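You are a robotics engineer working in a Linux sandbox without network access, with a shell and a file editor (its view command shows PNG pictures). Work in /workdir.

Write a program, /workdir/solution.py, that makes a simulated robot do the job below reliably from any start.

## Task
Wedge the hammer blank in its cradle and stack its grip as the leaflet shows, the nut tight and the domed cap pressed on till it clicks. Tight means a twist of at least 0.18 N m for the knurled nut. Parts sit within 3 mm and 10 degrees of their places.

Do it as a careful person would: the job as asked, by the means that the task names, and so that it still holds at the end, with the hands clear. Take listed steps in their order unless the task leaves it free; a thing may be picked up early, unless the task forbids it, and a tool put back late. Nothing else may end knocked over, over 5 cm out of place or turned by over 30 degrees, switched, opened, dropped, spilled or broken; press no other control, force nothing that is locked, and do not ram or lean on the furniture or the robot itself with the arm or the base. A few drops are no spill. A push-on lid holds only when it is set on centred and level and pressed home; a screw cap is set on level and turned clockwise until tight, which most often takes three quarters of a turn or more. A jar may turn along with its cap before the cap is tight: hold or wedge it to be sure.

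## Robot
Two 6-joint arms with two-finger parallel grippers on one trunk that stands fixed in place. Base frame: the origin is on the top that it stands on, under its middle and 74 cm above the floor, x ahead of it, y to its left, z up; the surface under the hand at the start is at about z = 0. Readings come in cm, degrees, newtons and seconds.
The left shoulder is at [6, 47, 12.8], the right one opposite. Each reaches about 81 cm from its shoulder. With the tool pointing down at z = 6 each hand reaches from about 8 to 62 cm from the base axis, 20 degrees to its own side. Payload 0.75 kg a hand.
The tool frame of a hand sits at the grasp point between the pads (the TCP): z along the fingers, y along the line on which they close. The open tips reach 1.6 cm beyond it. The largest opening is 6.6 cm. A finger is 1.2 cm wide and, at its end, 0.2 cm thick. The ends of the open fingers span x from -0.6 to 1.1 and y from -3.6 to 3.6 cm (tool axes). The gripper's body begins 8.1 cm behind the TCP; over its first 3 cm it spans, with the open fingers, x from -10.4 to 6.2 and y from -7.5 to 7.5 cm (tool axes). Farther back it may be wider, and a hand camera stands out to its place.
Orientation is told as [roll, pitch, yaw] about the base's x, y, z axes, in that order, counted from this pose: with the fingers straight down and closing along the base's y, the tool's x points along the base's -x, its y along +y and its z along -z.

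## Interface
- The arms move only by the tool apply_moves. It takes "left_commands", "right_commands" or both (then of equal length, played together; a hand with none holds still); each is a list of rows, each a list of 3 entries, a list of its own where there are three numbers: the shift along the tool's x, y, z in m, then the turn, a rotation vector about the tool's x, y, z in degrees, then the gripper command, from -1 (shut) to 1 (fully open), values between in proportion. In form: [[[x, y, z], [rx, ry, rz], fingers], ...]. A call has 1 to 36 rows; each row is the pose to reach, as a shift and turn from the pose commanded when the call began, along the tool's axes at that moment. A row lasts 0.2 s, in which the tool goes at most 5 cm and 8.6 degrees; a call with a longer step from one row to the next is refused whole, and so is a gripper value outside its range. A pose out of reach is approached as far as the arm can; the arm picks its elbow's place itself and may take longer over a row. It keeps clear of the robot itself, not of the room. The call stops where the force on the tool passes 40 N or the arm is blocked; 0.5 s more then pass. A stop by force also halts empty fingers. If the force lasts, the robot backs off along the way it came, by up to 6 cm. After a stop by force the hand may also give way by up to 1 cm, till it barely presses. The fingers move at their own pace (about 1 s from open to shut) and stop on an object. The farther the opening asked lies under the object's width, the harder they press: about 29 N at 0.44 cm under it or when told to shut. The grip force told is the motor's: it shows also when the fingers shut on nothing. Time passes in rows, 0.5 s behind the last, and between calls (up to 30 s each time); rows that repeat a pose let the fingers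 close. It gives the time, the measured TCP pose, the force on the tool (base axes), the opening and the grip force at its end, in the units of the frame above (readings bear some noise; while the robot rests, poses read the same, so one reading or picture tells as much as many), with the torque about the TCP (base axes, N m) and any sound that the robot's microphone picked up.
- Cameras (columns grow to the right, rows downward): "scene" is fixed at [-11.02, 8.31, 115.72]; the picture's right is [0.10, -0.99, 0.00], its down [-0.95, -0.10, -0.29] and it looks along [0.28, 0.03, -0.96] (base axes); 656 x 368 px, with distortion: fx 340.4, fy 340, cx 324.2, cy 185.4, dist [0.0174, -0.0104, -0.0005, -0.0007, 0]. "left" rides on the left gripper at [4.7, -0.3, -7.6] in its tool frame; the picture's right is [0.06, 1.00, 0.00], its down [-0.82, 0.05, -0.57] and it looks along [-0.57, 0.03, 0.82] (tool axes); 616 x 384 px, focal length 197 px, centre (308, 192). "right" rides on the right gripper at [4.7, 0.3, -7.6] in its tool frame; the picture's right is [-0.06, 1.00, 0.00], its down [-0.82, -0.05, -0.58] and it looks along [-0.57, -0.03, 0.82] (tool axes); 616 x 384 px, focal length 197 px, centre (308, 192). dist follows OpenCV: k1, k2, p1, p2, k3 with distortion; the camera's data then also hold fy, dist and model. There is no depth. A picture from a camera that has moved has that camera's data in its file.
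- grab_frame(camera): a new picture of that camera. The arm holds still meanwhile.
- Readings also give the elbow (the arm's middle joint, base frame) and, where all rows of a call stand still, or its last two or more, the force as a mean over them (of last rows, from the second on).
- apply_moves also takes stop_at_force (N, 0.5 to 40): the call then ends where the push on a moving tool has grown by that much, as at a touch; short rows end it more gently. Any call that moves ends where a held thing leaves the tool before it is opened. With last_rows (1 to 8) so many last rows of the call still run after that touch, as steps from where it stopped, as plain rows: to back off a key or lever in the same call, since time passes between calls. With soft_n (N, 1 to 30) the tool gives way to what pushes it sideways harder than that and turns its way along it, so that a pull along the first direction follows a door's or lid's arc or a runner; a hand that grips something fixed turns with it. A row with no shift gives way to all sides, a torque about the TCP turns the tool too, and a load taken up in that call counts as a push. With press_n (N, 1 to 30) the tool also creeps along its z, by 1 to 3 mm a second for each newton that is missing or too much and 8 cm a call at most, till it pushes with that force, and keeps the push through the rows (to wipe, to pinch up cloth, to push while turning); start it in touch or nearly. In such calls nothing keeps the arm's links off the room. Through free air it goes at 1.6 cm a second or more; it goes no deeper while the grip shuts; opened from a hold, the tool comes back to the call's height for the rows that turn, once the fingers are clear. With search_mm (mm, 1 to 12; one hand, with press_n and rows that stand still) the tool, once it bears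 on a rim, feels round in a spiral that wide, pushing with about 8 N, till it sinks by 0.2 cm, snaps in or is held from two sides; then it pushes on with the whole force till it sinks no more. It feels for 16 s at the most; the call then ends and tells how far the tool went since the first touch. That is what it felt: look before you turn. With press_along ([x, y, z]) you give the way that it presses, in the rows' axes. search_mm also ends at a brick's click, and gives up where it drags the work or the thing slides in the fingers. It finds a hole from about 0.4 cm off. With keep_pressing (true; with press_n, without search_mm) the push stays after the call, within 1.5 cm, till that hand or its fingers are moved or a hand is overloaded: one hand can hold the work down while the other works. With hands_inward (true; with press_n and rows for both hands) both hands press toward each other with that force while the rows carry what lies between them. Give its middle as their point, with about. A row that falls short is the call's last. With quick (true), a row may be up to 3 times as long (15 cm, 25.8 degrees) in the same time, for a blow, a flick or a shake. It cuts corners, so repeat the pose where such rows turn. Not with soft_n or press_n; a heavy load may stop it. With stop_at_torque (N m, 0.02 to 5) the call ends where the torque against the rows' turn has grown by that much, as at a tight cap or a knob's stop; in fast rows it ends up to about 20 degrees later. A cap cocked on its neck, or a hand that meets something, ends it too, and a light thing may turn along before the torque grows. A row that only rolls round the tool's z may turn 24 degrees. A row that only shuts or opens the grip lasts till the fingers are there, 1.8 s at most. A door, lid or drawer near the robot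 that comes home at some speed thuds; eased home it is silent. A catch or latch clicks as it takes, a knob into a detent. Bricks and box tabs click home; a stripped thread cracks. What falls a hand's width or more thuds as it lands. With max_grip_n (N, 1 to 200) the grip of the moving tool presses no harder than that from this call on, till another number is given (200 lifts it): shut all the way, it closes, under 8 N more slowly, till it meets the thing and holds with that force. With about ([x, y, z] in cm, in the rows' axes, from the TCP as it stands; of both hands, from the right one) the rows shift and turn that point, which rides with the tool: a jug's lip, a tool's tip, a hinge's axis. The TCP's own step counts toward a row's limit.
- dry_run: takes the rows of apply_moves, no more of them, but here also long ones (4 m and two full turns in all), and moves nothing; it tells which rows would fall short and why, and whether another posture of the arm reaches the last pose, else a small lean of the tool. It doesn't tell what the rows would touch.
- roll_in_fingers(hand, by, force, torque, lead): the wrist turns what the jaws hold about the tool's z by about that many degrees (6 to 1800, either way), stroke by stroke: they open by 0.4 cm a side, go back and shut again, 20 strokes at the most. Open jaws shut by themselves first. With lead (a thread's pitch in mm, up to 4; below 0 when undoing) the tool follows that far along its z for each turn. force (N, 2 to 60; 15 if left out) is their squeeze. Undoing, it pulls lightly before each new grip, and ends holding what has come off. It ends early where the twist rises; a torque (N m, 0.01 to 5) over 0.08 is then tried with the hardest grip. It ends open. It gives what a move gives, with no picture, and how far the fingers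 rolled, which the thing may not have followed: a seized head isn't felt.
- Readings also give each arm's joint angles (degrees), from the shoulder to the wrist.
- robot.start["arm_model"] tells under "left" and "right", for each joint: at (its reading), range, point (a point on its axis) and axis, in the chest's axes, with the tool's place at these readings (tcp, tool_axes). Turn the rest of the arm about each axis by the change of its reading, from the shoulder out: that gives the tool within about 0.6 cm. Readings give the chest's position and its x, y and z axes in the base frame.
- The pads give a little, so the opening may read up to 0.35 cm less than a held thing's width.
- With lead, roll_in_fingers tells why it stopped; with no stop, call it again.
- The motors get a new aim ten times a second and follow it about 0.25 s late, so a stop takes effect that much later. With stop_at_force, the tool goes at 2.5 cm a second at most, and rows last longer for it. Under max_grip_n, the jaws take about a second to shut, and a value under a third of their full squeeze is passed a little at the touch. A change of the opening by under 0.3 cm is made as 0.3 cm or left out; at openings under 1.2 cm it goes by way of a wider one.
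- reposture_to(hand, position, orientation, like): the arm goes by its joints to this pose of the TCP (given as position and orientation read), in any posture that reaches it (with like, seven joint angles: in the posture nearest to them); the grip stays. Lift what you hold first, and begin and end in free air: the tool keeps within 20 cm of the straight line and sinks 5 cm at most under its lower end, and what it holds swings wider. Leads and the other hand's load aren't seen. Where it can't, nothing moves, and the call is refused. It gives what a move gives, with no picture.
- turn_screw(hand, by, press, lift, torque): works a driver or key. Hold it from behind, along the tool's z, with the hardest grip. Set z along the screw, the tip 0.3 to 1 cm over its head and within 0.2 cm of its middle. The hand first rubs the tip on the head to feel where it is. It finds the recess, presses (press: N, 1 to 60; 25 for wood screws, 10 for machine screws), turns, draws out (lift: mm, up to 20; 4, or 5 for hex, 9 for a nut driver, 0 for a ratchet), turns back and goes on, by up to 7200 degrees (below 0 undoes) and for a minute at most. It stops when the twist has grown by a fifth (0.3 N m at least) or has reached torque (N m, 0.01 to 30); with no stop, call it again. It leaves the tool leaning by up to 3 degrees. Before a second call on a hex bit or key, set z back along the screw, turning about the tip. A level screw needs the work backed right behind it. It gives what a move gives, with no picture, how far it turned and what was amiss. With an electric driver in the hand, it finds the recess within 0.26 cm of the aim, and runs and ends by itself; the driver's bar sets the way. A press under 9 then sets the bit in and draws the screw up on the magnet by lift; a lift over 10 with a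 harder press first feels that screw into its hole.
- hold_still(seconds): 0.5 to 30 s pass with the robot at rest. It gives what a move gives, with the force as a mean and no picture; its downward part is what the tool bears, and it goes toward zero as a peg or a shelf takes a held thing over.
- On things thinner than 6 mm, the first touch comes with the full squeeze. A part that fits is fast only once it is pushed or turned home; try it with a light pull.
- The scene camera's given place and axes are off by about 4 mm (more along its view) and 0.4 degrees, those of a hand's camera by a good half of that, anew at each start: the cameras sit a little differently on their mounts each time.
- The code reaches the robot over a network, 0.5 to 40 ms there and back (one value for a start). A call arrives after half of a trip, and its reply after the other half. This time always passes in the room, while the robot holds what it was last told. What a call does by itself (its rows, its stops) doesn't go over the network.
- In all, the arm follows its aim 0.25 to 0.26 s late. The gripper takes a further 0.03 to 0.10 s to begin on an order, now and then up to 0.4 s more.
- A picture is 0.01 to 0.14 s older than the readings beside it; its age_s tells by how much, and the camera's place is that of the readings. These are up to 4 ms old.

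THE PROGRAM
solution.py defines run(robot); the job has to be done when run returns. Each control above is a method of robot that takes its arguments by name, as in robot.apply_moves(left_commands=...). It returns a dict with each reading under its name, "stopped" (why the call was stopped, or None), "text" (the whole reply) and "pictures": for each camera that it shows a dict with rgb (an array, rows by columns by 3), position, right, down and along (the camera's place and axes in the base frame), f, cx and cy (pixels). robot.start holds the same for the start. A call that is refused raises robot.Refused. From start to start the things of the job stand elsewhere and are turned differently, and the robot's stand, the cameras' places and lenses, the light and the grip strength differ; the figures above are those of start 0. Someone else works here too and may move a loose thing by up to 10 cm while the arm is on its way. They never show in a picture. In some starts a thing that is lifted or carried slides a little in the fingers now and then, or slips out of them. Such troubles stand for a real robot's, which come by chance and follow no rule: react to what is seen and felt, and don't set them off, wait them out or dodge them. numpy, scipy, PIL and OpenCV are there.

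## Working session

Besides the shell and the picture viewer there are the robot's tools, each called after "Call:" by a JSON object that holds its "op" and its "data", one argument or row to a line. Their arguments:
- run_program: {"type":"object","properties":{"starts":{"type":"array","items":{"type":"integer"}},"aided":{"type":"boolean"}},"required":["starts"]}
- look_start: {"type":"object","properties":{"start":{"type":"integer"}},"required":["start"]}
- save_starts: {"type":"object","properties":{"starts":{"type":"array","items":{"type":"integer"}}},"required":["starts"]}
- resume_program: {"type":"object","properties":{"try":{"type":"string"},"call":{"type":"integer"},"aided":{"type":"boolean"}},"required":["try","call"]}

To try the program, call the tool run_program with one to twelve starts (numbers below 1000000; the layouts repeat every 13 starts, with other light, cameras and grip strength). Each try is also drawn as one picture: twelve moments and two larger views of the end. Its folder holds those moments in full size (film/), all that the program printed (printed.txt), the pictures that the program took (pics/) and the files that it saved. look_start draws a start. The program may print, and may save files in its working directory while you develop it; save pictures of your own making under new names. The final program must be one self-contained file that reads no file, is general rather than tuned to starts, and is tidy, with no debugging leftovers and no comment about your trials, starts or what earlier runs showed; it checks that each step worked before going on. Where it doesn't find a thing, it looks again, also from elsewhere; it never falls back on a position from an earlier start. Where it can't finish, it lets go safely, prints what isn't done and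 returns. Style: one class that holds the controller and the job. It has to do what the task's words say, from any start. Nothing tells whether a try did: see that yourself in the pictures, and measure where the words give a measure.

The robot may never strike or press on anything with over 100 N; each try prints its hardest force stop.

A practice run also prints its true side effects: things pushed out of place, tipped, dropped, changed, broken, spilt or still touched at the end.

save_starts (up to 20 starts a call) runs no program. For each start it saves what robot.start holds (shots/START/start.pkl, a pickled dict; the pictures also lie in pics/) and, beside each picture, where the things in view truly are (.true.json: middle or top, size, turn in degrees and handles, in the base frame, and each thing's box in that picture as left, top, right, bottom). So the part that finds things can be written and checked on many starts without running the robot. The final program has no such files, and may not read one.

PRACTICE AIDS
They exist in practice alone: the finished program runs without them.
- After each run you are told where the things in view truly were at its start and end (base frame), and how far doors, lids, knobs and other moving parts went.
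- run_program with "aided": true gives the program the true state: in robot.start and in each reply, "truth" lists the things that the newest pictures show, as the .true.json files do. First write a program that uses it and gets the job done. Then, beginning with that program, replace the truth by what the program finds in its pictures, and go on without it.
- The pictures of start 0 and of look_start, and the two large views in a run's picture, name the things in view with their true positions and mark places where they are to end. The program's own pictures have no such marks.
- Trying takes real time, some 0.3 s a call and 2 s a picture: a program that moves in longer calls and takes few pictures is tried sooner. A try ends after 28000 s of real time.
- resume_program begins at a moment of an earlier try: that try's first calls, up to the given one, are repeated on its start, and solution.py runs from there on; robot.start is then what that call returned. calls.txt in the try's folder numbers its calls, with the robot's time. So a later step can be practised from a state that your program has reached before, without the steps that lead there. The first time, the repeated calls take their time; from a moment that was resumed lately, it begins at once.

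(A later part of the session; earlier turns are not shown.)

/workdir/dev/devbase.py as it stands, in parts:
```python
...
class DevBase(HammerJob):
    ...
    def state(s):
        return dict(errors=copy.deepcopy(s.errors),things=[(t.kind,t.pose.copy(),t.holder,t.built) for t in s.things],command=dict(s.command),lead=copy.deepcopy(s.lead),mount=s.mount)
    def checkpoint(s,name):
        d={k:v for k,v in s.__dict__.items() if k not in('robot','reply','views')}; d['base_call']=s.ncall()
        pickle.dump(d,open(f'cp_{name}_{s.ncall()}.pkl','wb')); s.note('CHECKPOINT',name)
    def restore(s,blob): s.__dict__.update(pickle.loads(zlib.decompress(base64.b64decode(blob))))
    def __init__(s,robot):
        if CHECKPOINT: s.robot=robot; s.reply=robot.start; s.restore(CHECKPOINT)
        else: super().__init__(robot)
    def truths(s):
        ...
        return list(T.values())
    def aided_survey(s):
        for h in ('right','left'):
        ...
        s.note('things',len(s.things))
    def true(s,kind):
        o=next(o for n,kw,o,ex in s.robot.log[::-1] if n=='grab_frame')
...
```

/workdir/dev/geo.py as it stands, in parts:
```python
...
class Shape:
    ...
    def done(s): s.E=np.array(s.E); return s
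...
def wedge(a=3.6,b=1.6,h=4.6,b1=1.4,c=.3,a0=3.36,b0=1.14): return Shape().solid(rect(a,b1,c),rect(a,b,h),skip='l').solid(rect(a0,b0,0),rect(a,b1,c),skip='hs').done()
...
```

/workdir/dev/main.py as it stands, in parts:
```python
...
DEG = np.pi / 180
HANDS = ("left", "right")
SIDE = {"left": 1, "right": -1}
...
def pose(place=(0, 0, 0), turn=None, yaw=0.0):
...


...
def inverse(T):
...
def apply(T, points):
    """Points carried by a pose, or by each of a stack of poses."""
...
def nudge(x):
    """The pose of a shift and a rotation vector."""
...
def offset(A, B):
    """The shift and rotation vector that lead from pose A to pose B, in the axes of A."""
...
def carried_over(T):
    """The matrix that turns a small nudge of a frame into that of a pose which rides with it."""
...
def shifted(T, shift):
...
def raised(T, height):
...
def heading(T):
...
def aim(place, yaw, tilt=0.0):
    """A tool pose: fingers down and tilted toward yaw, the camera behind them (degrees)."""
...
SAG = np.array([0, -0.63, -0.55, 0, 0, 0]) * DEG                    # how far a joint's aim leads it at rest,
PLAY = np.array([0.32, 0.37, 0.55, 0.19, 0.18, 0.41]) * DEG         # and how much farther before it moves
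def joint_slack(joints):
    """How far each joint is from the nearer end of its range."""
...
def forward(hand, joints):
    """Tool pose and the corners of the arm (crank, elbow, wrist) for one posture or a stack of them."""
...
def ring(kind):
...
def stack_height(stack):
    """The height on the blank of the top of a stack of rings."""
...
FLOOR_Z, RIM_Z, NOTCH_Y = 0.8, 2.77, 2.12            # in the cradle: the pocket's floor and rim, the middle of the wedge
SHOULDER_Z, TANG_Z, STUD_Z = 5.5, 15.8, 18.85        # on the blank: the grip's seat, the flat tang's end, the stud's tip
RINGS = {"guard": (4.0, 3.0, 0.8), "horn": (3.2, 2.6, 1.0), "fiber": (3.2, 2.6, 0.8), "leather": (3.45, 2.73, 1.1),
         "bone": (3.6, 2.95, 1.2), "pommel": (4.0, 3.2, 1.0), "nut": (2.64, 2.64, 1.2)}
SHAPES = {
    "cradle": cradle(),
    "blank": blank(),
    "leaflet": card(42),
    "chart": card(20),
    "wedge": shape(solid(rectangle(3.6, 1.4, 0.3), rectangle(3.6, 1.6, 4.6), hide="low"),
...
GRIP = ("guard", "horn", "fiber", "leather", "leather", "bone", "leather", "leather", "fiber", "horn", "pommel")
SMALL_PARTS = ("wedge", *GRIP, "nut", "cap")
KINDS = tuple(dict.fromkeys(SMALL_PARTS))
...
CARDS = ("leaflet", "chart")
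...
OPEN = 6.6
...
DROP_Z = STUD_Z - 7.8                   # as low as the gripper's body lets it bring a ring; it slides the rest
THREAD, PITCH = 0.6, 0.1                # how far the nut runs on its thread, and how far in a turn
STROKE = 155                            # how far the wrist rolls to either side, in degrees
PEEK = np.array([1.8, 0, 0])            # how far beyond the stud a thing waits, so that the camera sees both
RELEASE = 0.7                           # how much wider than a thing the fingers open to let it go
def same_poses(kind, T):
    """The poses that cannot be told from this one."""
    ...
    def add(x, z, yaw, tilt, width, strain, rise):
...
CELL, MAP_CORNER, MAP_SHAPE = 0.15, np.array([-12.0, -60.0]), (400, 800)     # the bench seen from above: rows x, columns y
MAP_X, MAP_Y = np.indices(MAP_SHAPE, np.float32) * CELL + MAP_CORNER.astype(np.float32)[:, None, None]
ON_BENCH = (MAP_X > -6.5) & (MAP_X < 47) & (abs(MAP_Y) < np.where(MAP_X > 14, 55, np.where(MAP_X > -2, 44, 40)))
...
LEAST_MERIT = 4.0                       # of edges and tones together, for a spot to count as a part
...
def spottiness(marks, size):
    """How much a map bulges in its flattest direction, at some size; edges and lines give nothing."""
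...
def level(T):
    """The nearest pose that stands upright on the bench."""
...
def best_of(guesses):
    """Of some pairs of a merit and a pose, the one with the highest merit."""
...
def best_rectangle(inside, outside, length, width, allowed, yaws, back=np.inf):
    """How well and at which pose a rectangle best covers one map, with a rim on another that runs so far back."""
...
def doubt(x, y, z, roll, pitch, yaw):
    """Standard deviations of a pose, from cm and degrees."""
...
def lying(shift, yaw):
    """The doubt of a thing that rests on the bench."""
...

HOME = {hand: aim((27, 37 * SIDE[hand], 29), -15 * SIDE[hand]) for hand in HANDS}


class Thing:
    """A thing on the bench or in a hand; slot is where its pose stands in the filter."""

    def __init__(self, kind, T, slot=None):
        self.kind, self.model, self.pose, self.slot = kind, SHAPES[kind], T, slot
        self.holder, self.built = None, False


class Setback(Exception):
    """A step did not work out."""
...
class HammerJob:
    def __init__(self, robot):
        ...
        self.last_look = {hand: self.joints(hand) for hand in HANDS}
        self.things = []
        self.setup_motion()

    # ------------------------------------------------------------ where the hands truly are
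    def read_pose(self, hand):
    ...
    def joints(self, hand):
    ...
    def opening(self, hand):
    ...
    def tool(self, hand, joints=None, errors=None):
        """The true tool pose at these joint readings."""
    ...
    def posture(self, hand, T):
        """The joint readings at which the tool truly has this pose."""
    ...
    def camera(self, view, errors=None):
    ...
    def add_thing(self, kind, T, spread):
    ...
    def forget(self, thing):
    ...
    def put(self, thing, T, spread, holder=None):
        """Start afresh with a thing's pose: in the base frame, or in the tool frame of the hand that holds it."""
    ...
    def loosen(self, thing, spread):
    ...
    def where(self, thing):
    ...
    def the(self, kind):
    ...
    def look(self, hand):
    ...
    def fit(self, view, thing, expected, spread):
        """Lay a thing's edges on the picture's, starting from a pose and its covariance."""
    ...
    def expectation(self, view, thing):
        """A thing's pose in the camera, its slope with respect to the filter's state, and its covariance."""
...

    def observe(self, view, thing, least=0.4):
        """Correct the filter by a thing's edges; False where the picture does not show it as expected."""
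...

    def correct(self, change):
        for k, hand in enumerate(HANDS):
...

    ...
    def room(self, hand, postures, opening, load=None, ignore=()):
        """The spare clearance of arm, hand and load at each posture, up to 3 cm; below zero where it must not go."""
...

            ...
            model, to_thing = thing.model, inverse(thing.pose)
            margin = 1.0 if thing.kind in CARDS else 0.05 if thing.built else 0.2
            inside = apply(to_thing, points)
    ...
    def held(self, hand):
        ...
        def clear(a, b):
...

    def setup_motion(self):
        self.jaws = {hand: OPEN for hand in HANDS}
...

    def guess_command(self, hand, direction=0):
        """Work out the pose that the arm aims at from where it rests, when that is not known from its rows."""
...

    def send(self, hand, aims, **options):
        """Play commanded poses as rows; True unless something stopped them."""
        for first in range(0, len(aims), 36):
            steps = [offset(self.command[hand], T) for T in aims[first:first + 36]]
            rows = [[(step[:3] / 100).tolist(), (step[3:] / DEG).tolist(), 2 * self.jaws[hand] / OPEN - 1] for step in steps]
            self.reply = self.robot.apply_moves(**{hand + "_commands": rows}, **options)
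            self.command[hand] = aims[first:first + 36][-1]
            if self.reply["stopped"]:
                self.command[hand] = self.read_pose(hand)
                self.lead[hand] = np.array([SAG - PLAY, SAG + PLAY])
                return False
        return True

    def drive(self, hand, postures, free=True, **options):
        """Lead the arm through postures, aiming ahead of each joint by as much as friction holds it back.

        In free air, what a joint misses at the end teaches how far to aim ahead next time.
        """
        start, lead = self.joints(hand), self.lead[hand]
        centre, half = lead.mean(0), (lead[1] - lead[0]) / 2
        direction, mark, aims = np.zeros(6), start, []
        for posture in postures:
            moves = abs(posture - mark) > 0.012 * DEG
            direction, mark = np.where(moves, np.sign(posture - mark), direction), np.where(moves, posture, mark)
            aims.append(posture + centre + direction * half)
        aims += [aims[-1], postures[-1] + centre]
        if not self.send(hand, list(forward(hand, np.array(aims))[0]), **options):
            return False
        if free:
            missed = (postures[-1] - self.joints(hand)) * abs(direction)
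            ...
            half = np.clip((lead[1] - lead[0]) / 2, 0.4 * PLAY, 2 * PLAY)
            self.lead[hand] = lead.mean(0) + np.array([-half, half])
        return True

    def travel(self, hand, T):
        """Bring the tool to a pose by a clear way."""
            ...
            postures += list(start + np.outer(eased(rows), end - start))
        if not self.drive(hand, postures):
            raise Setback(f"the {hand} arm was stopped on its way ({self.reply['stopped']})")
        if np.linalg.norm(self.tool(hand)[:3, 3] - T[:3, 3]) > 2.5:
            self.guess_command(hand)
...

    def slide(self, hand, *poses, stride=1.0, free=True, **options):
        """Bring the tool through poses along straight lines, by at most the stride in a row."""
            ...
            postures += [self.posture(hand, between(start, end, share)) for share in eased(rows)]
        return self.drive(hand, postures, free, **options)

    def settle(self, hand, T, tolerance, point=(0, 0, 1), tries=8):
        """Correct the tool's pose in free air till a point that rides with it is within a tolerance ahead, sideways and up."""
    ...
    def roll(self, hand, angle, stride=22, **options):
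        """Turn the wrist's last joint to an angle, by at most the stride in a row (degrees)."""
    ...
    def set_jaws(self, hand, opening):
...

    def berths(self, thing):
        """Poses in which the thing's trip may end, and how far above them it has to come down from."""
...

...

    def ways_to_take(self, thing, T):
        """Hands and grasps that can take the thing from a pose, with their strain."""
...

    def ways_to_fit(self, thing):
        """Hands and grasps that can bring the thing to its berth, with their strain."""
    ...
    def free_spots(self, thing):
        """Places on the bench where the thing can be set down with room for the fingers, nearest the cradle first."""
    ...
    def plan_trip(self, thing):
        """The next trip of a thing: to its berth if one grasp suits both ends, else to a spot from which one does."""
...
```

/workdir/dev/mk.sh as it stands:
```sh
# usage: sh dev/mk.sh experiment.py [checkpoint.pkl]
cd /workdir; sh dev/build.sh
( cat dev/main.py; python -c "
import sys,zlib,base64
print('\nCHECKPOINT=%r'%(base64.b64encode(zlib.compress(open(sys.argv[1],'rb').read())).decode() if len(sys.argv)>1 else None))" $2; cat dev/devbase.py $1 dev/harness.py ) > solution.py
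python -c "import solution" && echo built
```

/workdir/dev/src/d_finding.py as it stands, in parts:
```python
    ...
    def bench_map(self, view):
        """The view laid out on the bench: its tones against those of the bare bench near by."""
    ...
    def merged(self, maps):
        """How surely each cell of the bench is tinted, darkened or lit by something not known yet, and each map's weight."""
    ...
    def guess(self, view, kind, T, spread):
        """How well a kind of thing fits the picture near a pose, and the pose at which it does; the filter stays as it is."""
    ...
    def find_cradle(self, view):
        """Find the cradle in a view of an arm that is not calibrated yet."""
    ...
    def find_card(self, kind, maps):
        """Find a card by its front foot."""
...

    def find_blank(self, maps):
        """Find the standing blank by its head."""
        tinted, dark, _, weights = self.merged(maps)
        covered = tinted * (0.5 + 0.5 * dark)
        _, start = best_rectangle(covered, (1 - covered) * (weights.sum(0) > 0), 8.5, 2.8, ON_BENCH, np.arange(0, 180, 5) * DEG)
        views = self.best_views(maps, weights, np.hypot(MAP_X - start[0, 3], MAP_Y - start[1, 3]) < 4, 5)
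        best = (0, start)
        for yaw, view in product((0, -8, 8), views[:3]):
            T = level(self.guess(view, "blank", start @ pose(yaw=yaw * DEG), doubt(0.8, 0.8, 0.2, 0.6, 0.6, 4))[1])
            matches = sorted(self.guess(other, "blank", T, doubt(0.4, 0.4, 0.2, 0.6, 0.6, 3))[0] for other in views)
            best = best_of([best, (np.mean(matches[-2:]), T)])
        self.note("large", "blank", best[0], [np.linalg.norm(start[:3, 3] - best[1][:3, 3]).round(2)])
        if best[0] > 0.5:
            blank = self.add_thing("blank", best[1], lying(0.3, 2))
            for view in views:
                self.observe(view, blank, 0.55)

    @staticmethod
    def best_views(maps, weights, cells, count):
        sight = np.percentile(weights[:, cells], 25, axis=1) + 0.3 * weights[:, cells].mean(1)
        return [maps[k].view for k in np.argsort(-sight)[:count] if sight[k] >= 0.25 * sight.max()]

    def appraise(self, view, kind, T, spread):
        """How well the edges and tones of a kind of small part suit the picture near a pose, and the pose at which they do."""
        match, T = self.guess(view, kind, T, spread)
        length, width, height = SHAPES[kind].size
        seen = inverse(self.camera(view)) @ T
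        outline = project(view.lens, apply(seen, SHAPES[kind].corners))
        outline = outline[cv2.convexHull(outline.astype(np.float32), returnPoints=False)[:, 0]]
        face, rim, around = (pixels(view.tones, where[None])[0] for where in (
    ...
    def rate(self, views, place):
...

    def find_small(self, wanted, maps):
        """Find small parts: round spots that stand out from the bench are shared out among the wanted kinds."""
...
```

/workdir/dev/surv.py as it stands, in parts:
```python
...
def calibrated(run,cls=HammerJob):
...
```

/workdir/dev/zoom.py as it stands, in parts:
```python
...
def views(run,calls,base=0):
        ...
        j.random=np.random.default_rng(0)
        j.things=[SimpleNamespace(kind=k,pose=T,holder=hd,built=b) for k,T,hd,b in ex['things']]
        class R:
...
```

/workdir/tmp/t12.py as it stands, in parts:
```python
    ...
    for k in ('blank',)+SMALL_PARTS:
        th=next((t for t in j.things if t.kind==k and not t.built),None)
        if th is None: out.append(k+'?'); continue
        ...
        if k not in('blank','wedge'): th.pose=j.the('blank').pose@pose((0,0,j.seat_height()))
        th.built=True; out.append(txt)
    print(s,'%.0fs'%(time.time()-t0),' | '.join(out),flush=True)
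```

```bash
cd /workdir; python - <<'E'
import re
def sub(path, old, new, count=1):
    s=open(path).read(); assert old in s, (path, old[:60]); open(path,'w').write(s.replace(old,new,count))
def cut(path, a, b, new):
    s=open(path).read(); i=s.index(a); k=s.index(b,i) if b else len(s); open(path,'w').write(s[:i]+new+s[k:])

C='dev/src/c_filter.py'
sub(C,'''HOME = {hand: aim((27, 37 * SIDE[hand], 29), -15 * SIDE[hand]) for hand in HANDS}
''','''SLIDE = doubt(0.5, 0.05, 0.5, 1, 8, 1)                  # how a thing may slide between the pads, in the tool frame
KNOCK = doubt(0.3, 0.3, 0.1, 1, 1, 3)                   # how a thing that is not held may be nudged
HOME = {hand: aim((27, 37 * SIDE[hand], 29), -15 * SIDE[hand]) for hand in HANDS}

# Two rounds of viewpoints over the bench for the left hand (x, y, z, yaw, tilt); the right hand mirrors them.
ROUNDS = (((17, 14, 27, -90, 0), (22, 14, 29, 0, 0), (14, 12, 26, -135, 0), (8, 20, 26, -90, -10), (18, 27, 28, -80, -15)),
          ((29, 20, 27, -135, 0), (28, 10, 26, -170, 0), (4, 20, 26, -150, -10), (27, 32, 28, -170, 10), (24, 26, 27, 45, 0)))
PATIENCE = 7                                            # setbacks in one step before the job is given up
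''')
sub(C,'''    """A thing on the bench or in a hand; slot is where its pose stands in the filter."""''',
'''    """A thing on the bench, in a hand or placed in the job; slot is where its pose stands in the filter."""''')
sub(C,"self.holder, self.built = None, False","self.holder, self.placed = None, False")
sub(C,'''        self.things = []
        self.setup_motion()
''','''        self.calibrated = set()
        self.things = []
        self.jaws = {hand: OPEN for hand in HANDS}
        self.command, self.lead = {}, {}
        for hand in HANDS:
            self.guess_command(hand)
        self.todo, self.stack = ["blank", *SMALL_PARTS], ()
        self.tried, self.close_views, self.clicked = [], [], False
''')
sub(C,'''    def observe(self, view, thing, least=0.4):''','''    def observe(self, view, thing, least=0.5):''')
sub(C,'''    def correct(self, change):''','''    def follow(self, view, thing):
        """Observe a thing that may have slid in the fingers or been nudged."""
        expected, _, spread = self.expectation(view, thing)
        near = self.fit(view, thing, expected, spread)
        if near is None or near.match < 0.75:
            root = carried_over(shifted(thing.pose, (0, 0, -1))) * SLIDE if thing.holder else np.diag(KNOCK)
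            fits = [self.fit(view, thing, expected, spread + root @ root.T) for _ in range(4)]
            far = max(filter(None, fits), key=lambda fit: fit.match, default=None)
            if far is not None and far.match > max(0.55, 0 if near is None else near.match + 0.1):
                self.note("SLID", thing.kind, near and near.match, far.match, far.moved[:3], far.moved[3:] / DEG)
                thing.pose = thing.pose @ nudge(far.moved)
                self.covariance[thing.slot:thing.slot + 6, thing.slot:thing.slot + 6] += root @ root.T / 16
        return self.observe(view, thing)

    def correct(self, change):''')

D='dev/src/d_finding.py'
cut(D,'    def find_blank(self','    @staticmethod\n    def best_views','''    def find_blank(self, maps):
        """Find the standing blank by its head, on the bench or in the cradle."""
        tinted, dark, _, weights = self.merged(maps)
        covered = tinted * (0.5 + 0.5 * dark)
        _, start = best_rectangle(covered, (1 - covered) * (weights.sum(0) > 0), 8.5, 2.8, ON_BENCH, np.arange(0, 180, 5) * DEG)
        views = self.best_views(maps, weights, np.hypot(MAP_X - start[0, 3], MAP_Y - start[1, 3]) < 4, 5)

        def merit(T, views):
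            return np.mean(sorted(self.guess(view, "blank", T, doubt(0.4, 0.4, 0.2, 0.6, 0.6, 3))[0] for view in views)[-2:])

        poses = [level(self.guess(view, "blank", start @ pose(yaw=yaw * DEG), doubt(0.8, 0.8, 0.2, 0.6, 0.6, 4))[1])
                 for yaw, view in product((0, -8, 8), views[:3])]
        match, T = best_of((merit(T, views), T) for T in poses)
        seat, seat_views = self.seat("blank"), [bench.view for bench in maps]
        seated = merit(seat, seat_views)
        self.note("large", "blank", match, [np.linalg.norm(start[:3, 3] - T[:3, 3]).round(2), seated])
        if seated > max(match, 0.55):
            self.take_on("blank", seat, seat_views, True)
        elif match > 0.5:
            self.take_on("blank", T, views, False)

    def take_on(self, kind, T, views, placed):
        """Add a thing that was found in some views."""
        thing = self.add_thing(kind, T, doubt(0.07, 0.07, 0.2, 0.5, 0.5, 2) if placed else lying(0.3, 2 if kind == "blank" else 10))
        thing.placed = placed
        for view in views:
            self.observe(view, thing, 0.55)

''')
cut(D,'    def find_small(self',None,'''    def rate_seat(self, kind, maps):
        """How well the next part suits what the views show where it belongs, as when it slipped from the fingers there."""
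        seat, merits = raised(self.seat(kind), THREAD / 2 * (kind == "nut")), []
        for bench in maps:
            if apply(inverse(self.camera(bench.view)), seat[:3, 3])[2] > 8:
                merits.append((self.appraise(bench.view, kind, seat, doubt(0.1, 0.1, 0.2, 0.5, 0.5, 4))[0], bench.view))
        best = sorted(merits, key=lambda pair: -pair[0])[:4]
        self.note("seat", kind, np.array([merit for merit, _ in merits]))
        return np.where(np.array(KINDS) == kind, np.mean([merit for merit, _ in best]), 0), [seat] * len(KINDS), [view for _, view in best]

    def find_small(self, wanted, maps):
        """Find small parts: round spots that stand out from the bench are shared out among the wanted kinds."""
        tinted, dark, lit, weights = self.merged(maps)
        covers = (tinted, np.maximum(tinted, dark), np.maximum(tinted, lit))
        spots = np.max([spottiness(cover, size) for cover in covers for size in (0.8, 1.4)], axis=0) * (MAP_X < 42)
        ratings = [] if "blank" in self.todo else [self.rate_seat(wanted[0], maps)]
        while spots.max() > 0.06 and len(ratings) < len(wanted) + 8:
            cell = np.unravel_index(spots.argmax(), MAP_SHAPE)
            place = np.array([MAP_X[cell], MAP_Y[cell], 0])
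            around = np.hypot(MAP_X - place[0], MAP_Y - place[1]) < 2.9
            views = self.best_views(maps, weights, around, 3)
            ratings.append((*self.rate(views, place), views))
            self.note("spot", place, spots[cell], len(views), ratings[-1][0])
            spots[around] = 0
        table = np.array([[merits[KINDS.index(kind)] for merits, _, _ in ratings] + [LEAST_MERIT] * len(wanted) for kind in wanted])
        for row, column in zip(*linear_sum_assignment(table, maximize=True)):
            if column < len(ratings):
                _, poses, views = ratings[column]
                T = poses[KINDS.index(wanted[row])]
                self.take_on(wanted[row], T, views, T[2, 3] > 0)

    def survey(self):
        """Look the bench over and find the parts that are still to be fitted; look from elsewhere too if one is missing."""
        views = list(self.close_views)
        for hand in sorted(HANDS, key=lambda hand: SIDE[hand] * self.tool(hand)[1, 3]):
            self.withdraw(hand)
            self.jaws[hand] = OPEN
            self.travel(hand, HOME[hand])
            views.append(self.look(hand))
        for viewpoints in ROUNDS:
            for hand in HANDS[::-1]:
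                for x, y, z, yaw, tilt in viewpoints:
                    self.travel(hand, aim((x, y * SIDE[hand], z), yaw * SIDE[hand], tilt))
                    views.append(self.look(hand))
                    if hand in self.calibrated:
                        self.observe(views[-1], self.the("cradle"), 0.4)
                    elif self.find_cradle(views[-1]):
                        self.calibrated.add(hand)
                self.travel(hand, HOME[hand])
            if len(self.calibrated) == 2 and self.find_parts([self.bench_map(view) for view in views]):
                return
        if len(self.calibrated) < 2:
            raise Setback("the cradle was not found")

    def find_parts(self, maps):
        """Start afresh with all the parts that are not fitted yet; True if each was found."""
        for thing in [thing for thing in self.things if thing.kind in self.todo]:
            self.forget(thing)
        for kind in CARDS:
            if self.the(kind) is None:
                self.find_card(kind, maps)
        if "blank" in self.todo:
            self.find_blank(maps)
        self.find_small([kind for kind in self.todo if kind != "blank"], maps)
        self.note_found()
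        return sum(thing.kind in self.todo for thing in self.things) == len(self.todo)

''')

M='dev/src/e_motion.py'
sub(M,"0.05 if thing.built else 0.2","0.05 if thing.placed else 0.2")
cut(M,'    def setup_motion','    def guess_command','')
cut(M,'    def send(self','    def drive(self','''    def send(self, hand, aims, **options):
        """Play commanded poses as rows; False where a stop that was asked for ended them."""
        while aims:
            batch, aims = aims[:36], aims[36:]
            steps = [offset(self.command[hand], T) for T in batch]
            rows = [[(step[:3] / 100).tolist(), (step[3:] / DEG).tolist(), 2 * self.jaws[hand] / OPEN - 1] for step in steps]
            try:
                self.reply = self.robot.apply_moves(**{hand + "_commands": rows}, **options)
            except self.robot.Refused as refusal:
                raise Setback(f"a move of the {hand} arm was refused ({refusal})") from refusal
            self.command[hand], stop = batch[-1], self.reply["stopped"]
            if self.reply.get("heard"):
                self.note("HEARD", self.reply["heard"])
            self.clicked |= self.todo == ["cap"] and any(sound in str(self.reply.get("heard")) for sound in ("snap", "click"))
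            if stop:
                self.note("STOP", stop)
                self.command[hand], self.lead[hand] = self.read_pose(hand), np.array([SAG - PLAY, SAG + PLAY])
                if "left the tool" in stop and self.held(hand) is None:
                    gaps = [np.linalg.norm(offset(self.command[hand], T) * (1, 1, 1, 20, 20, 20)) for T in batch]
                    aims = batch[np.argmin(gaps) + 1:] + aims
                elif "by the amount asked" in stop:
                    return False
                else:
                    raise Setback(f"the {hand} arm was {stop}")
        return True

''')
sub(M,"def drive(self, hand, postures, free=True, **options):","def drive(self, hand, postures, free=True):")
sub(M,'''        if not self.send(hand, list(forward(hand, np.array(aims))[0]), **options):
            return False
''','''        self.send(hand, list(forward(hand, np.array(aims))[0]))
''')
sub(M,'''            self.lead[hand] = lead.mean(0) + np.array([-half, half])
        return True
''','''            self.lead[hand] = lead.mean(0) + np.array([-half, half])
''')
sub(M,'''        if not self.drive(hand, postures):
            raise Setback(f"the {hand} arm was stopped on its way ({self.reply['stopped']})")
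''','''        self.drive(hand, postures)
''')
sub(M,"stride=1.0, free=True, **options):","stride=1.0, free=True):")
sub(M,"        return self.drive(hand, postures, free, **options)\n",'''        self.drive(hand, postures, free)

    def withdraw(self, hand):
        """Lift the hand straight up, as far as it can go toward the height at which it passes over everything."""
        T, load = self.tool(hand), self.held(hand)
        heights = np.arange(0, max(HOME[hand][2, 3] - 2 - T[2, 3], 0) + 0.5)
        postures = np.array([self.posture(hand, raised(T, height)) for height in heights])
        spare, slack = self.room(hand, postures, self.opening(hand), load), joint_slack(postures).min(1)
        height = np.argmin([*((spare > min(spare[0], 0) - 0.5) & (slack > min(slack[0], 0) - 2 * DEG)), False]) - 1
        if height > 0:
            self.slide(hand, raised(T, height), stride=2)
''')

F='dev/src/f_plan.py'
cut(F,'    def berths(self','    def ways_to_take','''    def seat(self, kind):
        """Where the next part belongs."""
        if kind in ("blank", "wedge"):
            return self.the("cradle").pose @ pose((0, NOTCH_Y * (kind == "wedge"), FLOOR_Z))
        return self.the("blank").pose @ pose((0, 0, stack_height(self.stack)))

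    def berths(self, thing):
        """Poses in which the thing's trip may end, and how far above them it has to come down from."""
        if thing.kind in ("blank", "wedge"):
            return same_poses(thing.kind, self.seat(thing.kind)), 3.5
        height = max(stack_height(self.stack), DROP_Z)
        return same_poses(thing.kind, self.the("blank").pose @ pose((0, 0, height))), STUD_Z + 1.5 - height

    def strain(self, hand, T, rise, opening, ignore=()):
        """How awkward it is to come down to a tool pose and leave again; infinite where it cannot be done."""
        postures = np.array([self.posture(hand, raised(T, height)) for height in np.linspace(0, rise, 4)])
        slack = joint_slack(postures).min(0)
        if slack.min() < 0 or abs(np.diff(postures, axis=0)).max() > 30 * DEG:
            return np.inf
        spare = self.room(hand, postures, opening, ignore=ignore)
        if spare.min() < 0 or spare[-1] < 0.4:
            return np.inf
        failures = sum(hand == other and abs(posture - postures[0]).max() < 8 * DEG for other, posture in self.tried)
        return ((np.clip(1 - slack / (20 * DEG), 0, 1) ** 2).sum() + np.clip(1 - spare.min() / 0.3, 0, 1) * 0.3
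                + (3 - spare[-1]) * 0.15 + 0.4 * failures)

''')
E
cat > dev/src/g_handle.py <<'E'
    # ------------------------------------------------------------ taking and setting down

    def check(self, hand, *wanted):
        """Take a picture and correct the filter by what it shows near by; the view, if the wanted things are in it."""
        view = self.look(hand)
        found = all([self.follow(view, thing) for thing in wanted])
        eye = self.camera(view)[:3, 3]
        for thing in self.things:
            loose = thing.kind in self.todo and thing.holder is None and not thing.placed
            if thing not in wanted and (thing.kind == "cradle" or loose and np.linalg.norm(thing.pose[:3, 3] - eye) < 25):
                self.observe(view, thing, 0.6)
        return view, found

    def recognise(self, view, thing):
        """Whether a close view bears out what kind of small part a thing is."""
        self.things.remove(thing)
        merits, _ = self.rate([view], thing.pose[:3, 3] * (1, 1, 0))
        self.things.append(thing)
        own = merits[KINDS.index(thing.kind)]
        self.note("recognise", thing.kind, own, merits)
        return own > max(merits[KINDS.index(kind)] for kind in self.todo if kind != "blank") - 1.5

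    def take(self, thing, trip):
        hand, grasp = trip.hand, trip.grasp
        self.make_way(hand)
        self.put(thing, trip.start, lying(0.3, 5))
        self.jaws[hand] = grasp.opening
        self.travel(hand, raised(thing.pose @ grasp.pose, grasp.rise))
        for height in (1.4, 0):
            view, found = self.check(hand, thing)
            if not found or height and thing.kind in KINDS and not self.recognise(view, thing):
                self.close_views.append(view)
                raise Setback(f"the {thing.kind} is not where it was")
            self.slide(hand, raised(thing.pose @ grasp.pose, height))
            self.settle(hand, raised(thing.pose @ grasp.pose, height), (0.15, 0.15, 0.3 if height else 0.06), tries=2)
        self.close_views = []
        self.set_jaws(hand, 0)
        self.note("width", thing.kind, self.opening(hand), grasp.width)
        if abs(self.opening(hand) - grasp.width + 0.1) > 0.35:
            self.set_jaws(hand, grasp.opening)
            raise Setback(f"the fingers did not close on the {thing.kind}")
        inside = inverse(self.tool(hand)) @ thing.pose
        pinched = apply(inside @ grasp.pose, (0, 0, 1.1))
        self.put(thing, shifted(inside, (0, -pinched[1], 0)), doubt(0.2, 0.1, 0.15, 2, 3, 3), hand)
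        self.slide(hand, raised(self.tool(hand), min(grasp.rise, 4)))
        if not self.check(hand, thing)[1]:
            raise Setback(f"the {thing.kind} is not in the fingers")

    def make_way(self, hand):
        """Send the other arm home."""
        other = HANDS[hand == "left"]
        if np.linalg.norm(self.tool(other)[:3, 3] - HOME[other][:3, 3]) > 3:
            self.travel(other, HOME[other])

    def carrying(self, thing, T):
        """The tool pose that gives a held thing a pose."""
        return T @ inverse(thing.pose)

    def let_go(self, thing, T, spread):
        hand = thing.holder
        self.put(thing, T, spread)
        thing.placed = T[2, 3] > 0
        self.set_jaws(hand, self.opening(hand) + 0.15 + RELEASE)

    def set_down(self, thing, T):
        """Set a held thing on the bench."""
        hand = thing.holder
        self.travel(hand, self.carrying(thing, raised(T, 3)))
        self.check(hand, thing)
        self.slide(hand, self.carrying(thing, raised(T, 0.5)))
        self.slide(hand, self.carrying(thing, raised(T, -0.05)), stride=0.3, free=False)
        self.let_go(thing, level(self.where(thing)), lying(0.3, 4))
        self.slide(hand, raised(self.tool(hand), 6.5 if thing.kind == "blank" else 3.5))

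    def empty_hand(self, hand):
        """Set aside what the hand still holds, and open it."""
        thing = self.held(hand)
        if thing is not None and self.opening(hand) < 0.3:
            self.forget(thing)
        elif thing is not None:
            self.withdraw(hand)
            self.check(hand, thing)
            spots = self.free_spots(thing)
            spots = spots[np.argsort(np.linalg.norm(spots - (20, 20 * SIDE[hand], 0), axis=1))][:20]
            rests = [pose(spot, yaw=yaw * DEG) for spot, yaw in product(spots, range(0, 360, 30))]
            strains = [self.strain(hand, self.carrying(thing, raised(T, 0.2)), 3.5, self.opening(hand) + RELEASE) for T in rests]
            if not np.isfinite(min(strains, default=np.inf)):
                raise Setback(f"there is no place to set the {thing.kind} down")
            self.set_down(thing, rests[np.argmin(strains)])
        if self.jaws[hand] == 0:
            self.set_jaws(hand, self.opening(hand) + 0.15 + RELEASE)

E
cat > dev/src/h_job.py <<'E'
    # ------------------------------------------------------------ fitting the parts

    def check_pair(self, thing, base):
        """Look how a held thing and its counterpart stand to each other."""
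        self.loosen(base, doubt(0.04, 0.04, 0.02, 0.1, 0.1, 0.3) if base.kind == "blank" else lying(0.05, 0.1))
        self.loosen(thing, doubt(0.1, 0.03, 0.1, 0.5, 1.5, 1))
        if not self.check(thing.holder, thing, base)[1]:
            raise Setback(f"the {thing.kind} or the {base.kind} is not as expected")

    def enter(self, thing, base, mouth, slack, rub):
        """Lower a held thing past the mouth of its counterpart, rubbing it round lightly where it bears on the rim."""
        hand = thing.holder

        def tool_at(*place):
            return self.carrying(thing, base.pose @ mouth @ pose(place))

        def reached():
            return offset(base.pose @ mouth, self.where(thing))[:3]

        for _ in range(8):
            self.slide(hand, tool_at(0, 0, 0.4))
            self.check_pair(thing, base)
            self.settle(hand, tool_at(0, 0, 0.3), (*slack, 0.2), thing.pose[:3, 3], tries=3)
            self.note("ready", reached())
            self.slide(hand, tool_at(0, 0, -0.55), stride=0.3, free=False)
            x, y, z = reached()
            self.note("down", reached())
            if z > -0.3:
                shares = np.linspace(0, 1, 22)
                angles = np.arctan2(-y, -x) + 4 * np.pi * shares
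                circle = np.c_[np.cos(angles), np.sin(angles)] * rub * np.minimum(1, 4 * np.minimum(shares + 0.1, 1 - shares))[:, None]
                self.drive(hand, [self.posture(hand, tool_at(a - 0.7 * x, b, -0.5 - 0.15 * share))
                                  for (a, b), share in zip(circle, shares)], False)
                self.note("rubbed", reached())
            if reached()[2] < -0.3:
                return
        raise Setback(f"the {thing.kind} does not go onto the {base.kind}")

    def lower(self, thing, T):
        """Lower a held thing toward a pose, and tell how far above it it stays."""
        self.slide(thing.holder, self.carrying(thing, T), stride=0.7, free=False)
        self.note("lowered", self.where(thing)[2, 3] - T[2, 3])
        return self.where(thing)[2, 3] - T[2, 3]

    def fit_blank(self, blank, berth):
        """One corner of the head dips into the pocket and slides against its walls; then the blank is set upright."""
        hand, cradle = blank.holder, self.the("cradle")
        turn = pose(yaw=heading(inverse(cradle.pose) @ berth))
        end = np.sign(turn[0, 0])
        corner = np.array([4.25 * end, -1.3, 0])

        def tool_at(x, y, z, roll, pitch):
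            lean = nudge(doubt(x * end, y, RIM_Z + z, roll, pitch * end, 0))
            return self.carrying(blank, cradle.pose @ pose(corner) @ lean @ pose(-corner) @ turn)

        self.travel(hand, tool_at(-0.25, 0.25, 1.3, 8, 3.5))
        for _ in range(5):
            self.check_pair(blank, cradle)
            self.settle(hand, tool_at(-0.25, 0.25, 0.3, 8, 3.5), 0.15, apply(blank.pose @ inverse(turn), corner), tries=4)
            self.slide(hand, tool_at(-0.25, 0.25, -0.28, 8, 3.5), tool_at(0.2, -0.2, -0.3, 8, 3.5),
                       tool_at(0.22, -0.25, -0.55, 4, 3), tool_at(0.25, -0.22, -1.2, 1, 2), stride=0.25, free=False)
            self.check_pair(blank, cradle)
            self.note("blank in", offset(cradle.pose @ turn, self.where(blank)) * [1, 1, 1, 57, 57, 57])
            if self.where(blank)[2, 3] < RIM_Z - 0.5:
                break
            self.slide(hand, tool_at(0, 0, 0.3, 1, 1), tool_at(-0.25, 0.25, 1.3, 8, 3.5), stride=0.5)
        else:
            raise Setback("the head does not go into the pocket")
        seat = self.seat("blank") @ turn
        if self.lower(blank, raised(seat, -0.3)) > 1:
            raise Setback("the head sticks in the pocket")
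        self.let_go(blank, seat, doubt(0.07, 0.07, 0.02, 0.1, 0.1, 0.4))
        self.slide(hand, raised(self.tool(hand), 6.5), stride=1.5)

    def fit_wedge(self, wedge, berth):
        """Push the wedge down its notch to the floor."""
        hand, cradle = wedge.holder, self.the("cradle")
        mouth = pose((0, NOTCH_Y, RIM_Z), yaw=heading(inverse(cradle.pose) @ berth))
        self.travel(hand, self.carrying(wedge, raised(cradle.pose @ mouth, 1.5)))
        self.enter(wedge, cradle, mouth, (0.1, 0.1), (0.25, 0.25))
        seat = raised(cradle.pose @ mouth, FLOOR_Z - RIM_Z)
        if self.lower(wedge, raised(seat, -1.2)) > 1.5:
            raise Setback("the wedge sticks in its notch")
        self.slide(hand, self.tool(hand), free=False)
        self.let_go(wedge, seat, doubt(0.07, 0.07, 0.1, 1, 1, 1))
        self.slide(hand, self.tool(hand) @ pose((0, 0, -3.5)))

    def over_stud(self, thing, berth, slack, rub):
        """Slip a held thing over the tip of the stud, and tell its seat on the stack."""
        hand, blank = thing.holder, self.the("blank")
        turn = pose(yaw=heading(inverse(blank.pose) @ berth))
        mouth = raised(turn, STUD_Z)
        self.travel(hand, self.carrying(thing, raised(blank.pose @ mouth @ pose(PEEK), 1.5)))
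        self.check_pair(thing, blank)
        lowest = raised(blank.pose @ turn, max(stack_height(self.stack), DROP_Z) + 0.3)
        if self.room(hand, self.posture(hand, self.carrying(thing, lowest)), self.opening(hand))[0] < -0.3:
            raise Setback(f"the {thing.kind} has slid too far in the fingers")
        self.enter(thing, blank, mouth, slack, rub)
        return self.seat(thing.kind) @ turn

    def fit_ring(self, ring, berth):
        hand = ring.holder
        seat = self.over_stud(ring, berth, (0.2, 0.08), (0.1, 0.42))
        if self.lower(ring, raised(seat, max(0.15, DROP_Z - stack_height(self.stack)))) > 0.5:
            raise Setback(f"the {ring.kind} sticks on the tang")
        self.let_go(ring, seat, doubt(0.07, 0.05, 0.1, 1, 1, 3))
        self.slide(hand, raised(self.tool(hand), STUD_Z + FLOOR_Z + 1.8 - self.tool(hand)[2, 3]), stride=2)

    def fit_nut(self, nut, berth):
        """Set the nut on its thread and start it."""
        hand = nut.holder
        seat = self.over_stud(nut, berth, (0.08, 0.08), (0.28, 0.38))
        if self.lower(nut, raised(seat, THREAD - 0.35)) > 0.9:
            raise Setback("the nut sticks on the stud")
        self.roll(hand, min(self.joints(hand)[5] / DEG + 120, STROKE), stop_at_torque=0.12)
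        self.let_go(nut, raised(seat, THREAD), doubt(0.04, 0.04, 0.1, 0.5, 0.5, 1))

    def fit_cap(self, cap, berth):
        """Set the cap on the stud and push, a little harder each time, till it clicks."""
        hand = cap.holder
        seat = self.over_stud(cap, berth, (0.07, 0.07), (0.28, 0.38))
        for depth in (0.6, 1.3, 1.8, 2.3):
            self.lower(cap, raised(seat, -depth))
            if self.clicked:
                break
        self.slide(hand, self.tool(hand), free=False)
        self.let_go(cap, raised(seat, 0.2), doubt(0.05, 0.05, 0.15, 1, 1, 1))
        self.slide(hand, raised(self.tool(hand), 3))

    # ------------------------------------------------------------ making the parts fast

    def come_over(self, thing):
        """Bring a hand over a placed thing, unless one is there already, and tell which."""
        hand = min(HANDS, key=lambda hand: np.linalg.norm(self.tool(hand)[:3, 3] - thing.pose[:3, 3]))
        if np.linalg.norm(self.tool(hand)[:2, 3] - thing.pose[:2, 3]) < 8:
            return hand
        ways = self.ways_to_fit(thing)
        if not ways:
            raise Setback(f"no hand reaches the {thing.kind}")
        way = ways[0]
        T = way.berth @ way.grasp.pose
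        self.make_way(way.hand)
        self.jaws[way.hand] = way.grasp.width + RELEASE
        self.travel(way.hand, raised(T, 3.5 if thing.kind == "wedge" else STUD_Z + FLOOR_Z + 3 - T[2, 3]))
        return way.hand

    def grip_nut(self, hand, nut, angle):
        """Turn the open hand back to an angle, take the nut about its axis and tell how far it still has to run."""
        self.roll(hand, angle)
        self.loosen(self.the("blank"), doubt(0.04, 0.04, 0.02, 0.1, 0.1, 0.3))
        self.loosen(nut, doubt(0.04, 0.04, 0.1, 0.1, 0.1, 1))
        if not self.check(hand, nut)[1]:
            raise Setback("the nut is not on the stud")
        seat = self.seat("nut")
        height = np.clip(nut.pose[2, 3] - seat[2, 3], 0, THREAD)
        self.settle(hand, aim((*nut.pose[:2, 3], seat[2, 3] + height + 1.72), heading(self.tool(hand)) / DEG + 180),
                    (0.1, 0.12, 0.12), tries=3)
        self.set_jaws(hand, 0)
        if abs(self.opening(hand) - 2.55) > 0.25:
            raise Setback("the fingers did not close on the nut")
        return height

    def tighten(self, hand, nut):
        """Run the nut down in long strokes; then tighten it in short ones, so that it cannot roll out of the pads."""
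        for _ in range(16):
            height = self.grip_nut(hand, nut, -STROKE)
            free = self.roll(hand, STROKE, stop_at_torque=0.1)
            self.note("stroke", height, free, self.reply[hand + "_moment"][2], self.joints(hand)[5] / DEG, self.true("nut"))
            nut.pose = raised(nut.pose, -PITCH * STROKE / 180 * free)
            self.set_jaws(hand, 3.5)
            if not free and height < 0.3:
                break
        else:
            raise Setback("the nut does not run down")
        stops = 0
        for twist in (0.25, 0.25, 0.25, 0.25, 0.25, 0.22, 0.22, 0.2, 0.2):
            self.grip_nut(hand, nut, -30)
            stops += not self.roll(hand, 30, 10, stop_at_torque=twist)
            self.note("twist", twist, stops, self.joints(hand)[5] / DEG, self.true("nut"))
            self.set_jaws(hand, 3.5)
            if stops == 2:
                break
        self.slide(hand, raised(self.tool(hand), 3.5))
        if not stops:
            raise Setback("the nut does not get tight")

    def press(self, hand, cap):
        """Press the cap home with the shut fingertips."""
        def tips_at(height):
            return aim(raised(cap.pose, SHAPES["cap"].size[2] + 1.6 + height)[:3, 3], heading(self.tool(hand)) / DEG + 180)

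        self.slide(hand, tips_at(1.5))
        self.confirm(hand, cap)
        self.set_jaws(hand, 0)
        self.settle(hand, tips_at(0.4), (0.1, 0.08, 0.2))
        for depth in (1.5, 2.3, 3):
            self.slide(hand, tips_at(-depth), stride=0.5, free=False)
            if self.clicked:
                break
        self.slide(hand, tips_at(0), tips_at(1.5), free=False)
        self.set_jaws(hand, 3.5)
        if not self.clicked:
            raise Setback("the cap does not click")

    def confirm(self, hand, thing):
        """See that a placed thing sits where it belongs."""
        found = self.check(hand, thing)[1]
        miss = offset(self.seat(thing.kind), thing.pose)[:3]
        self.note("confirm", thing.kind, found, miss, self.true(thing.kind))
        if not found or np.linalg.norm(miss) > 0.6:
            raise Setback(f"the {thing.kind} is not in its place")

    # ------------------------------------------------------------ the whole job

    def bring(self, thing):
        """Carry a part to its place, by way of the bench where no one grasp suits both ends."""
        for _ in range(4):
            trip = self.plan_trip(thing)
            self.note("trip", thing.kind, trip.hand, trip.last, trip.strain)
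            try:
                self.take(thing, trip)
                if trip.last:
                    return getattr(self, "fit_ring" if thing.kind in GRIP else "fit_" + thing.kind)(thing, trip.end)
                self.set_down(thing, trip.end)
            except Setback:
                self.tried += [(trip.hand, self.posture(trip.hand, T @ trip.grasp.pose)) for T in (trip.start, trip.end)]
                raise
        raise Setback(f"the {thing.kind} gets no nearer to its place")

    def step(self):
        """Fit the next part, make it fast and see that it sits."""
        kind, base = self.todo[0], self.the("blank")
        thing = max((thing for thing in self.things if thing.kind == kind), default=None,
                    key=lambda thing: (thing.placed, -np.linalg.norm(thing.pose[:3, 3] - self.seat(kind)[:3, 3])))
        if thing is None:
            raise Setback(f"the {kind} was not found")
        if not thing.placed:
            self.bring(thing)
        hand = self.come_over(thing)
        if kind == "nut":
            self.tighten(hand, thing)
        elif kind == "cap" and not self.clicked:
            self.press(hand, thing)
        self.confirm(hand, thing)
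        if kind in RINGS:
            self.stack += (kind,)
            base.model = blank(self.stack)
            self.forget(thing)
        self.todo.pop(0)
        self.tried = []

    def run(self):
        setbacks, surveyed = 0, False
        while self.todo and setbacks < PATIENCE:
            try:
                if not surveyed:
                    for hand in HANDS:
                        self.empty_hand(hand)
                    self.survey()
                self.step()
                setbacks, surveyed = 0, True
            except Setback as setback:
                print(f"Setback: {setback}.")
                self.note("SETBACK", setback)
                setbacks, surveyed = setbacks + 1, False
        self.retire()
        print("Not done: fitting " + ", ".join(self.todo) + "." if self.todo else "The hammer is done.")

    def retire(self):
        """Let go and take both hands clear."""
        for hand in HANDS:
            try:
                self.empty_hand(hand)
                self.withdraw(hand)
                self.travel(hand, HOME[hand])
            except Setback as setback:
                print(f"The {hand} hand stays where it is: {setback}.")

    def note(self, *what):
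        pass

    def note_found(self):
        pass

E
python - <<'E'
p='/workdir/dev/devbase.py'
s=open(p).read()
s=s.replace("things=[(t.kind,t.pose.copy(),t.holder,t.built) for t in s.things],","things=[(t.kind,t.pose.copy(),t.holder,t.placed) for t in s.things],stack=s.stack,")
a=s.index("    def aided_survey"); b=s.index("    def true(")
s=s[:a]+'''    def note_found(s):
        s.note('FOUND',' '.join('%s%s(%.1f,%.1f)'%(t.kind,'*'*t.placed,*t.pose[:2,3]) for t in s.things), 'MISSING', len(s.todo)-sum(t.kind in s.todo for t in s.things))
    def step(s):
        s.checkpoint('%02d%s'%(15-len(s.todo),s.todo[0])); super().step()
'''+s[b:]
s=s.replace("if k not in('robot','reply','views')}","if k not in('robot','reply','views','close_views')}; d['close_views']=[]; d['things']=[dict(t.__dict__,model=None) for t in s.things]")
s=s.replace("    def restore(s,blob): s.__dict__.update(pickle.loads(zlib.decompress(base64.b64decode(blob))))",
'''    def restore(s,blob):
        s.__dict__.update(pickle.loads(zlib.decompress(base64.b64decode(blob)))); D=s.things; s.things=[]
        for d in D:
            t=Thing(d['kind'],d['pose']); t.__dict__.update(d,model=blank(s.stack) if t.kind=='blank' else t.model); s.things.append(t)''')
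open(p,'w').write(s)
for p in ('/workdir/dev/zoom.py','/workdir/dev/pics.py'):
    s=open(p).read()
    s=s.replace("SimpleNamespace(kind=k,pose=T,holder=hd,built=b)","SimpleNamespace(kind=k,pose=T,holder=hd,built=b,placed=b,model=blank(ex.get('stack',())) if k=='blank' else SHAPES[k])")
    open(p,'w').write(s)
E
cat > dev/full.py <<'E'
class Dev(DevBase):
    def main(s):
        if CHECKPOINT:
            survey=s.survey; eh=s.empty_hand
            def once(): s.survey=survey
            s.survey=once
        s.run()
        s.note('END',s.todo); s.robot.grab_frame(camera='scene')
E
sh dev/mk.sh dev/full.py; python -m pyflakes dev/main.py 2>/dev/null | head; grep -n "built\|seat_height\|awkward" dev/main.py
```

```text
built
1185:        """How awkward it is to come down to a tool pose and leave again; infinite where it cannot be done."""
```

```bash
cd /workdir; python - <<'E'
p='dev/src/g_handle.py'
s=open(p).read()
s=s.replace('''        thing = self.held(hand)
        if thing is not None and self.opening(hand) < 0.3:''','''        thing = self.held(hand)
        if thing is not None:
            self.set_jaws(hand, 0)
        if thing is not None and self.opening(hand) < 0.3:''')
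open(p,'w').write(s)
E
sh dev/mk.sh dev/full.py; sed -i 's/not t.built/not t.placed/; s/th.pose=j.the(.blank.).pose@pose((0,0,j.seat_height()))/th.pose=j.seat(k)/' tmp/t12.py; python - <<'E'
p='/workdir/tmp/t12.py'
s=open(p).read()
s=s.replace("th.built=True; out.append(txt)","th.placed=True; out.append(txt)\n        if k in RINGS: j.stack+=(k,); j.the('blank').model=blank(j.stack); j.forget(th)")
open(p,'w').write(s)
E
python tmp/t12.py 0; python tmp/t34.py 4 | cut -c1-200
```

```text
built
0 9s bla L0/0.0 | wed L0/1.7 L-40/0.5 w3.6 [-54.  33.  84. -31.  89. -46.] | gua R20/0.8 | hor L10/0.5 | fib R20/0.8 | lea L30/1.3 | lea R20/0.9 | bon L10/0.8 | lea R20/1.0 | lea L10/0.7 | fib L20/1.4 | hor R20/1.1 | pom L10/0.6 | nut L0/0.8 | cap R20/1.2
023_start14 2.5 13.3 [('le', 0.94, []), ('ch', 0.95, []), ('bl', np.float64(0.84), [0.26, 0.33403032327424925])]
    gua 0.25 7.1/-0.4po
    junk 
```

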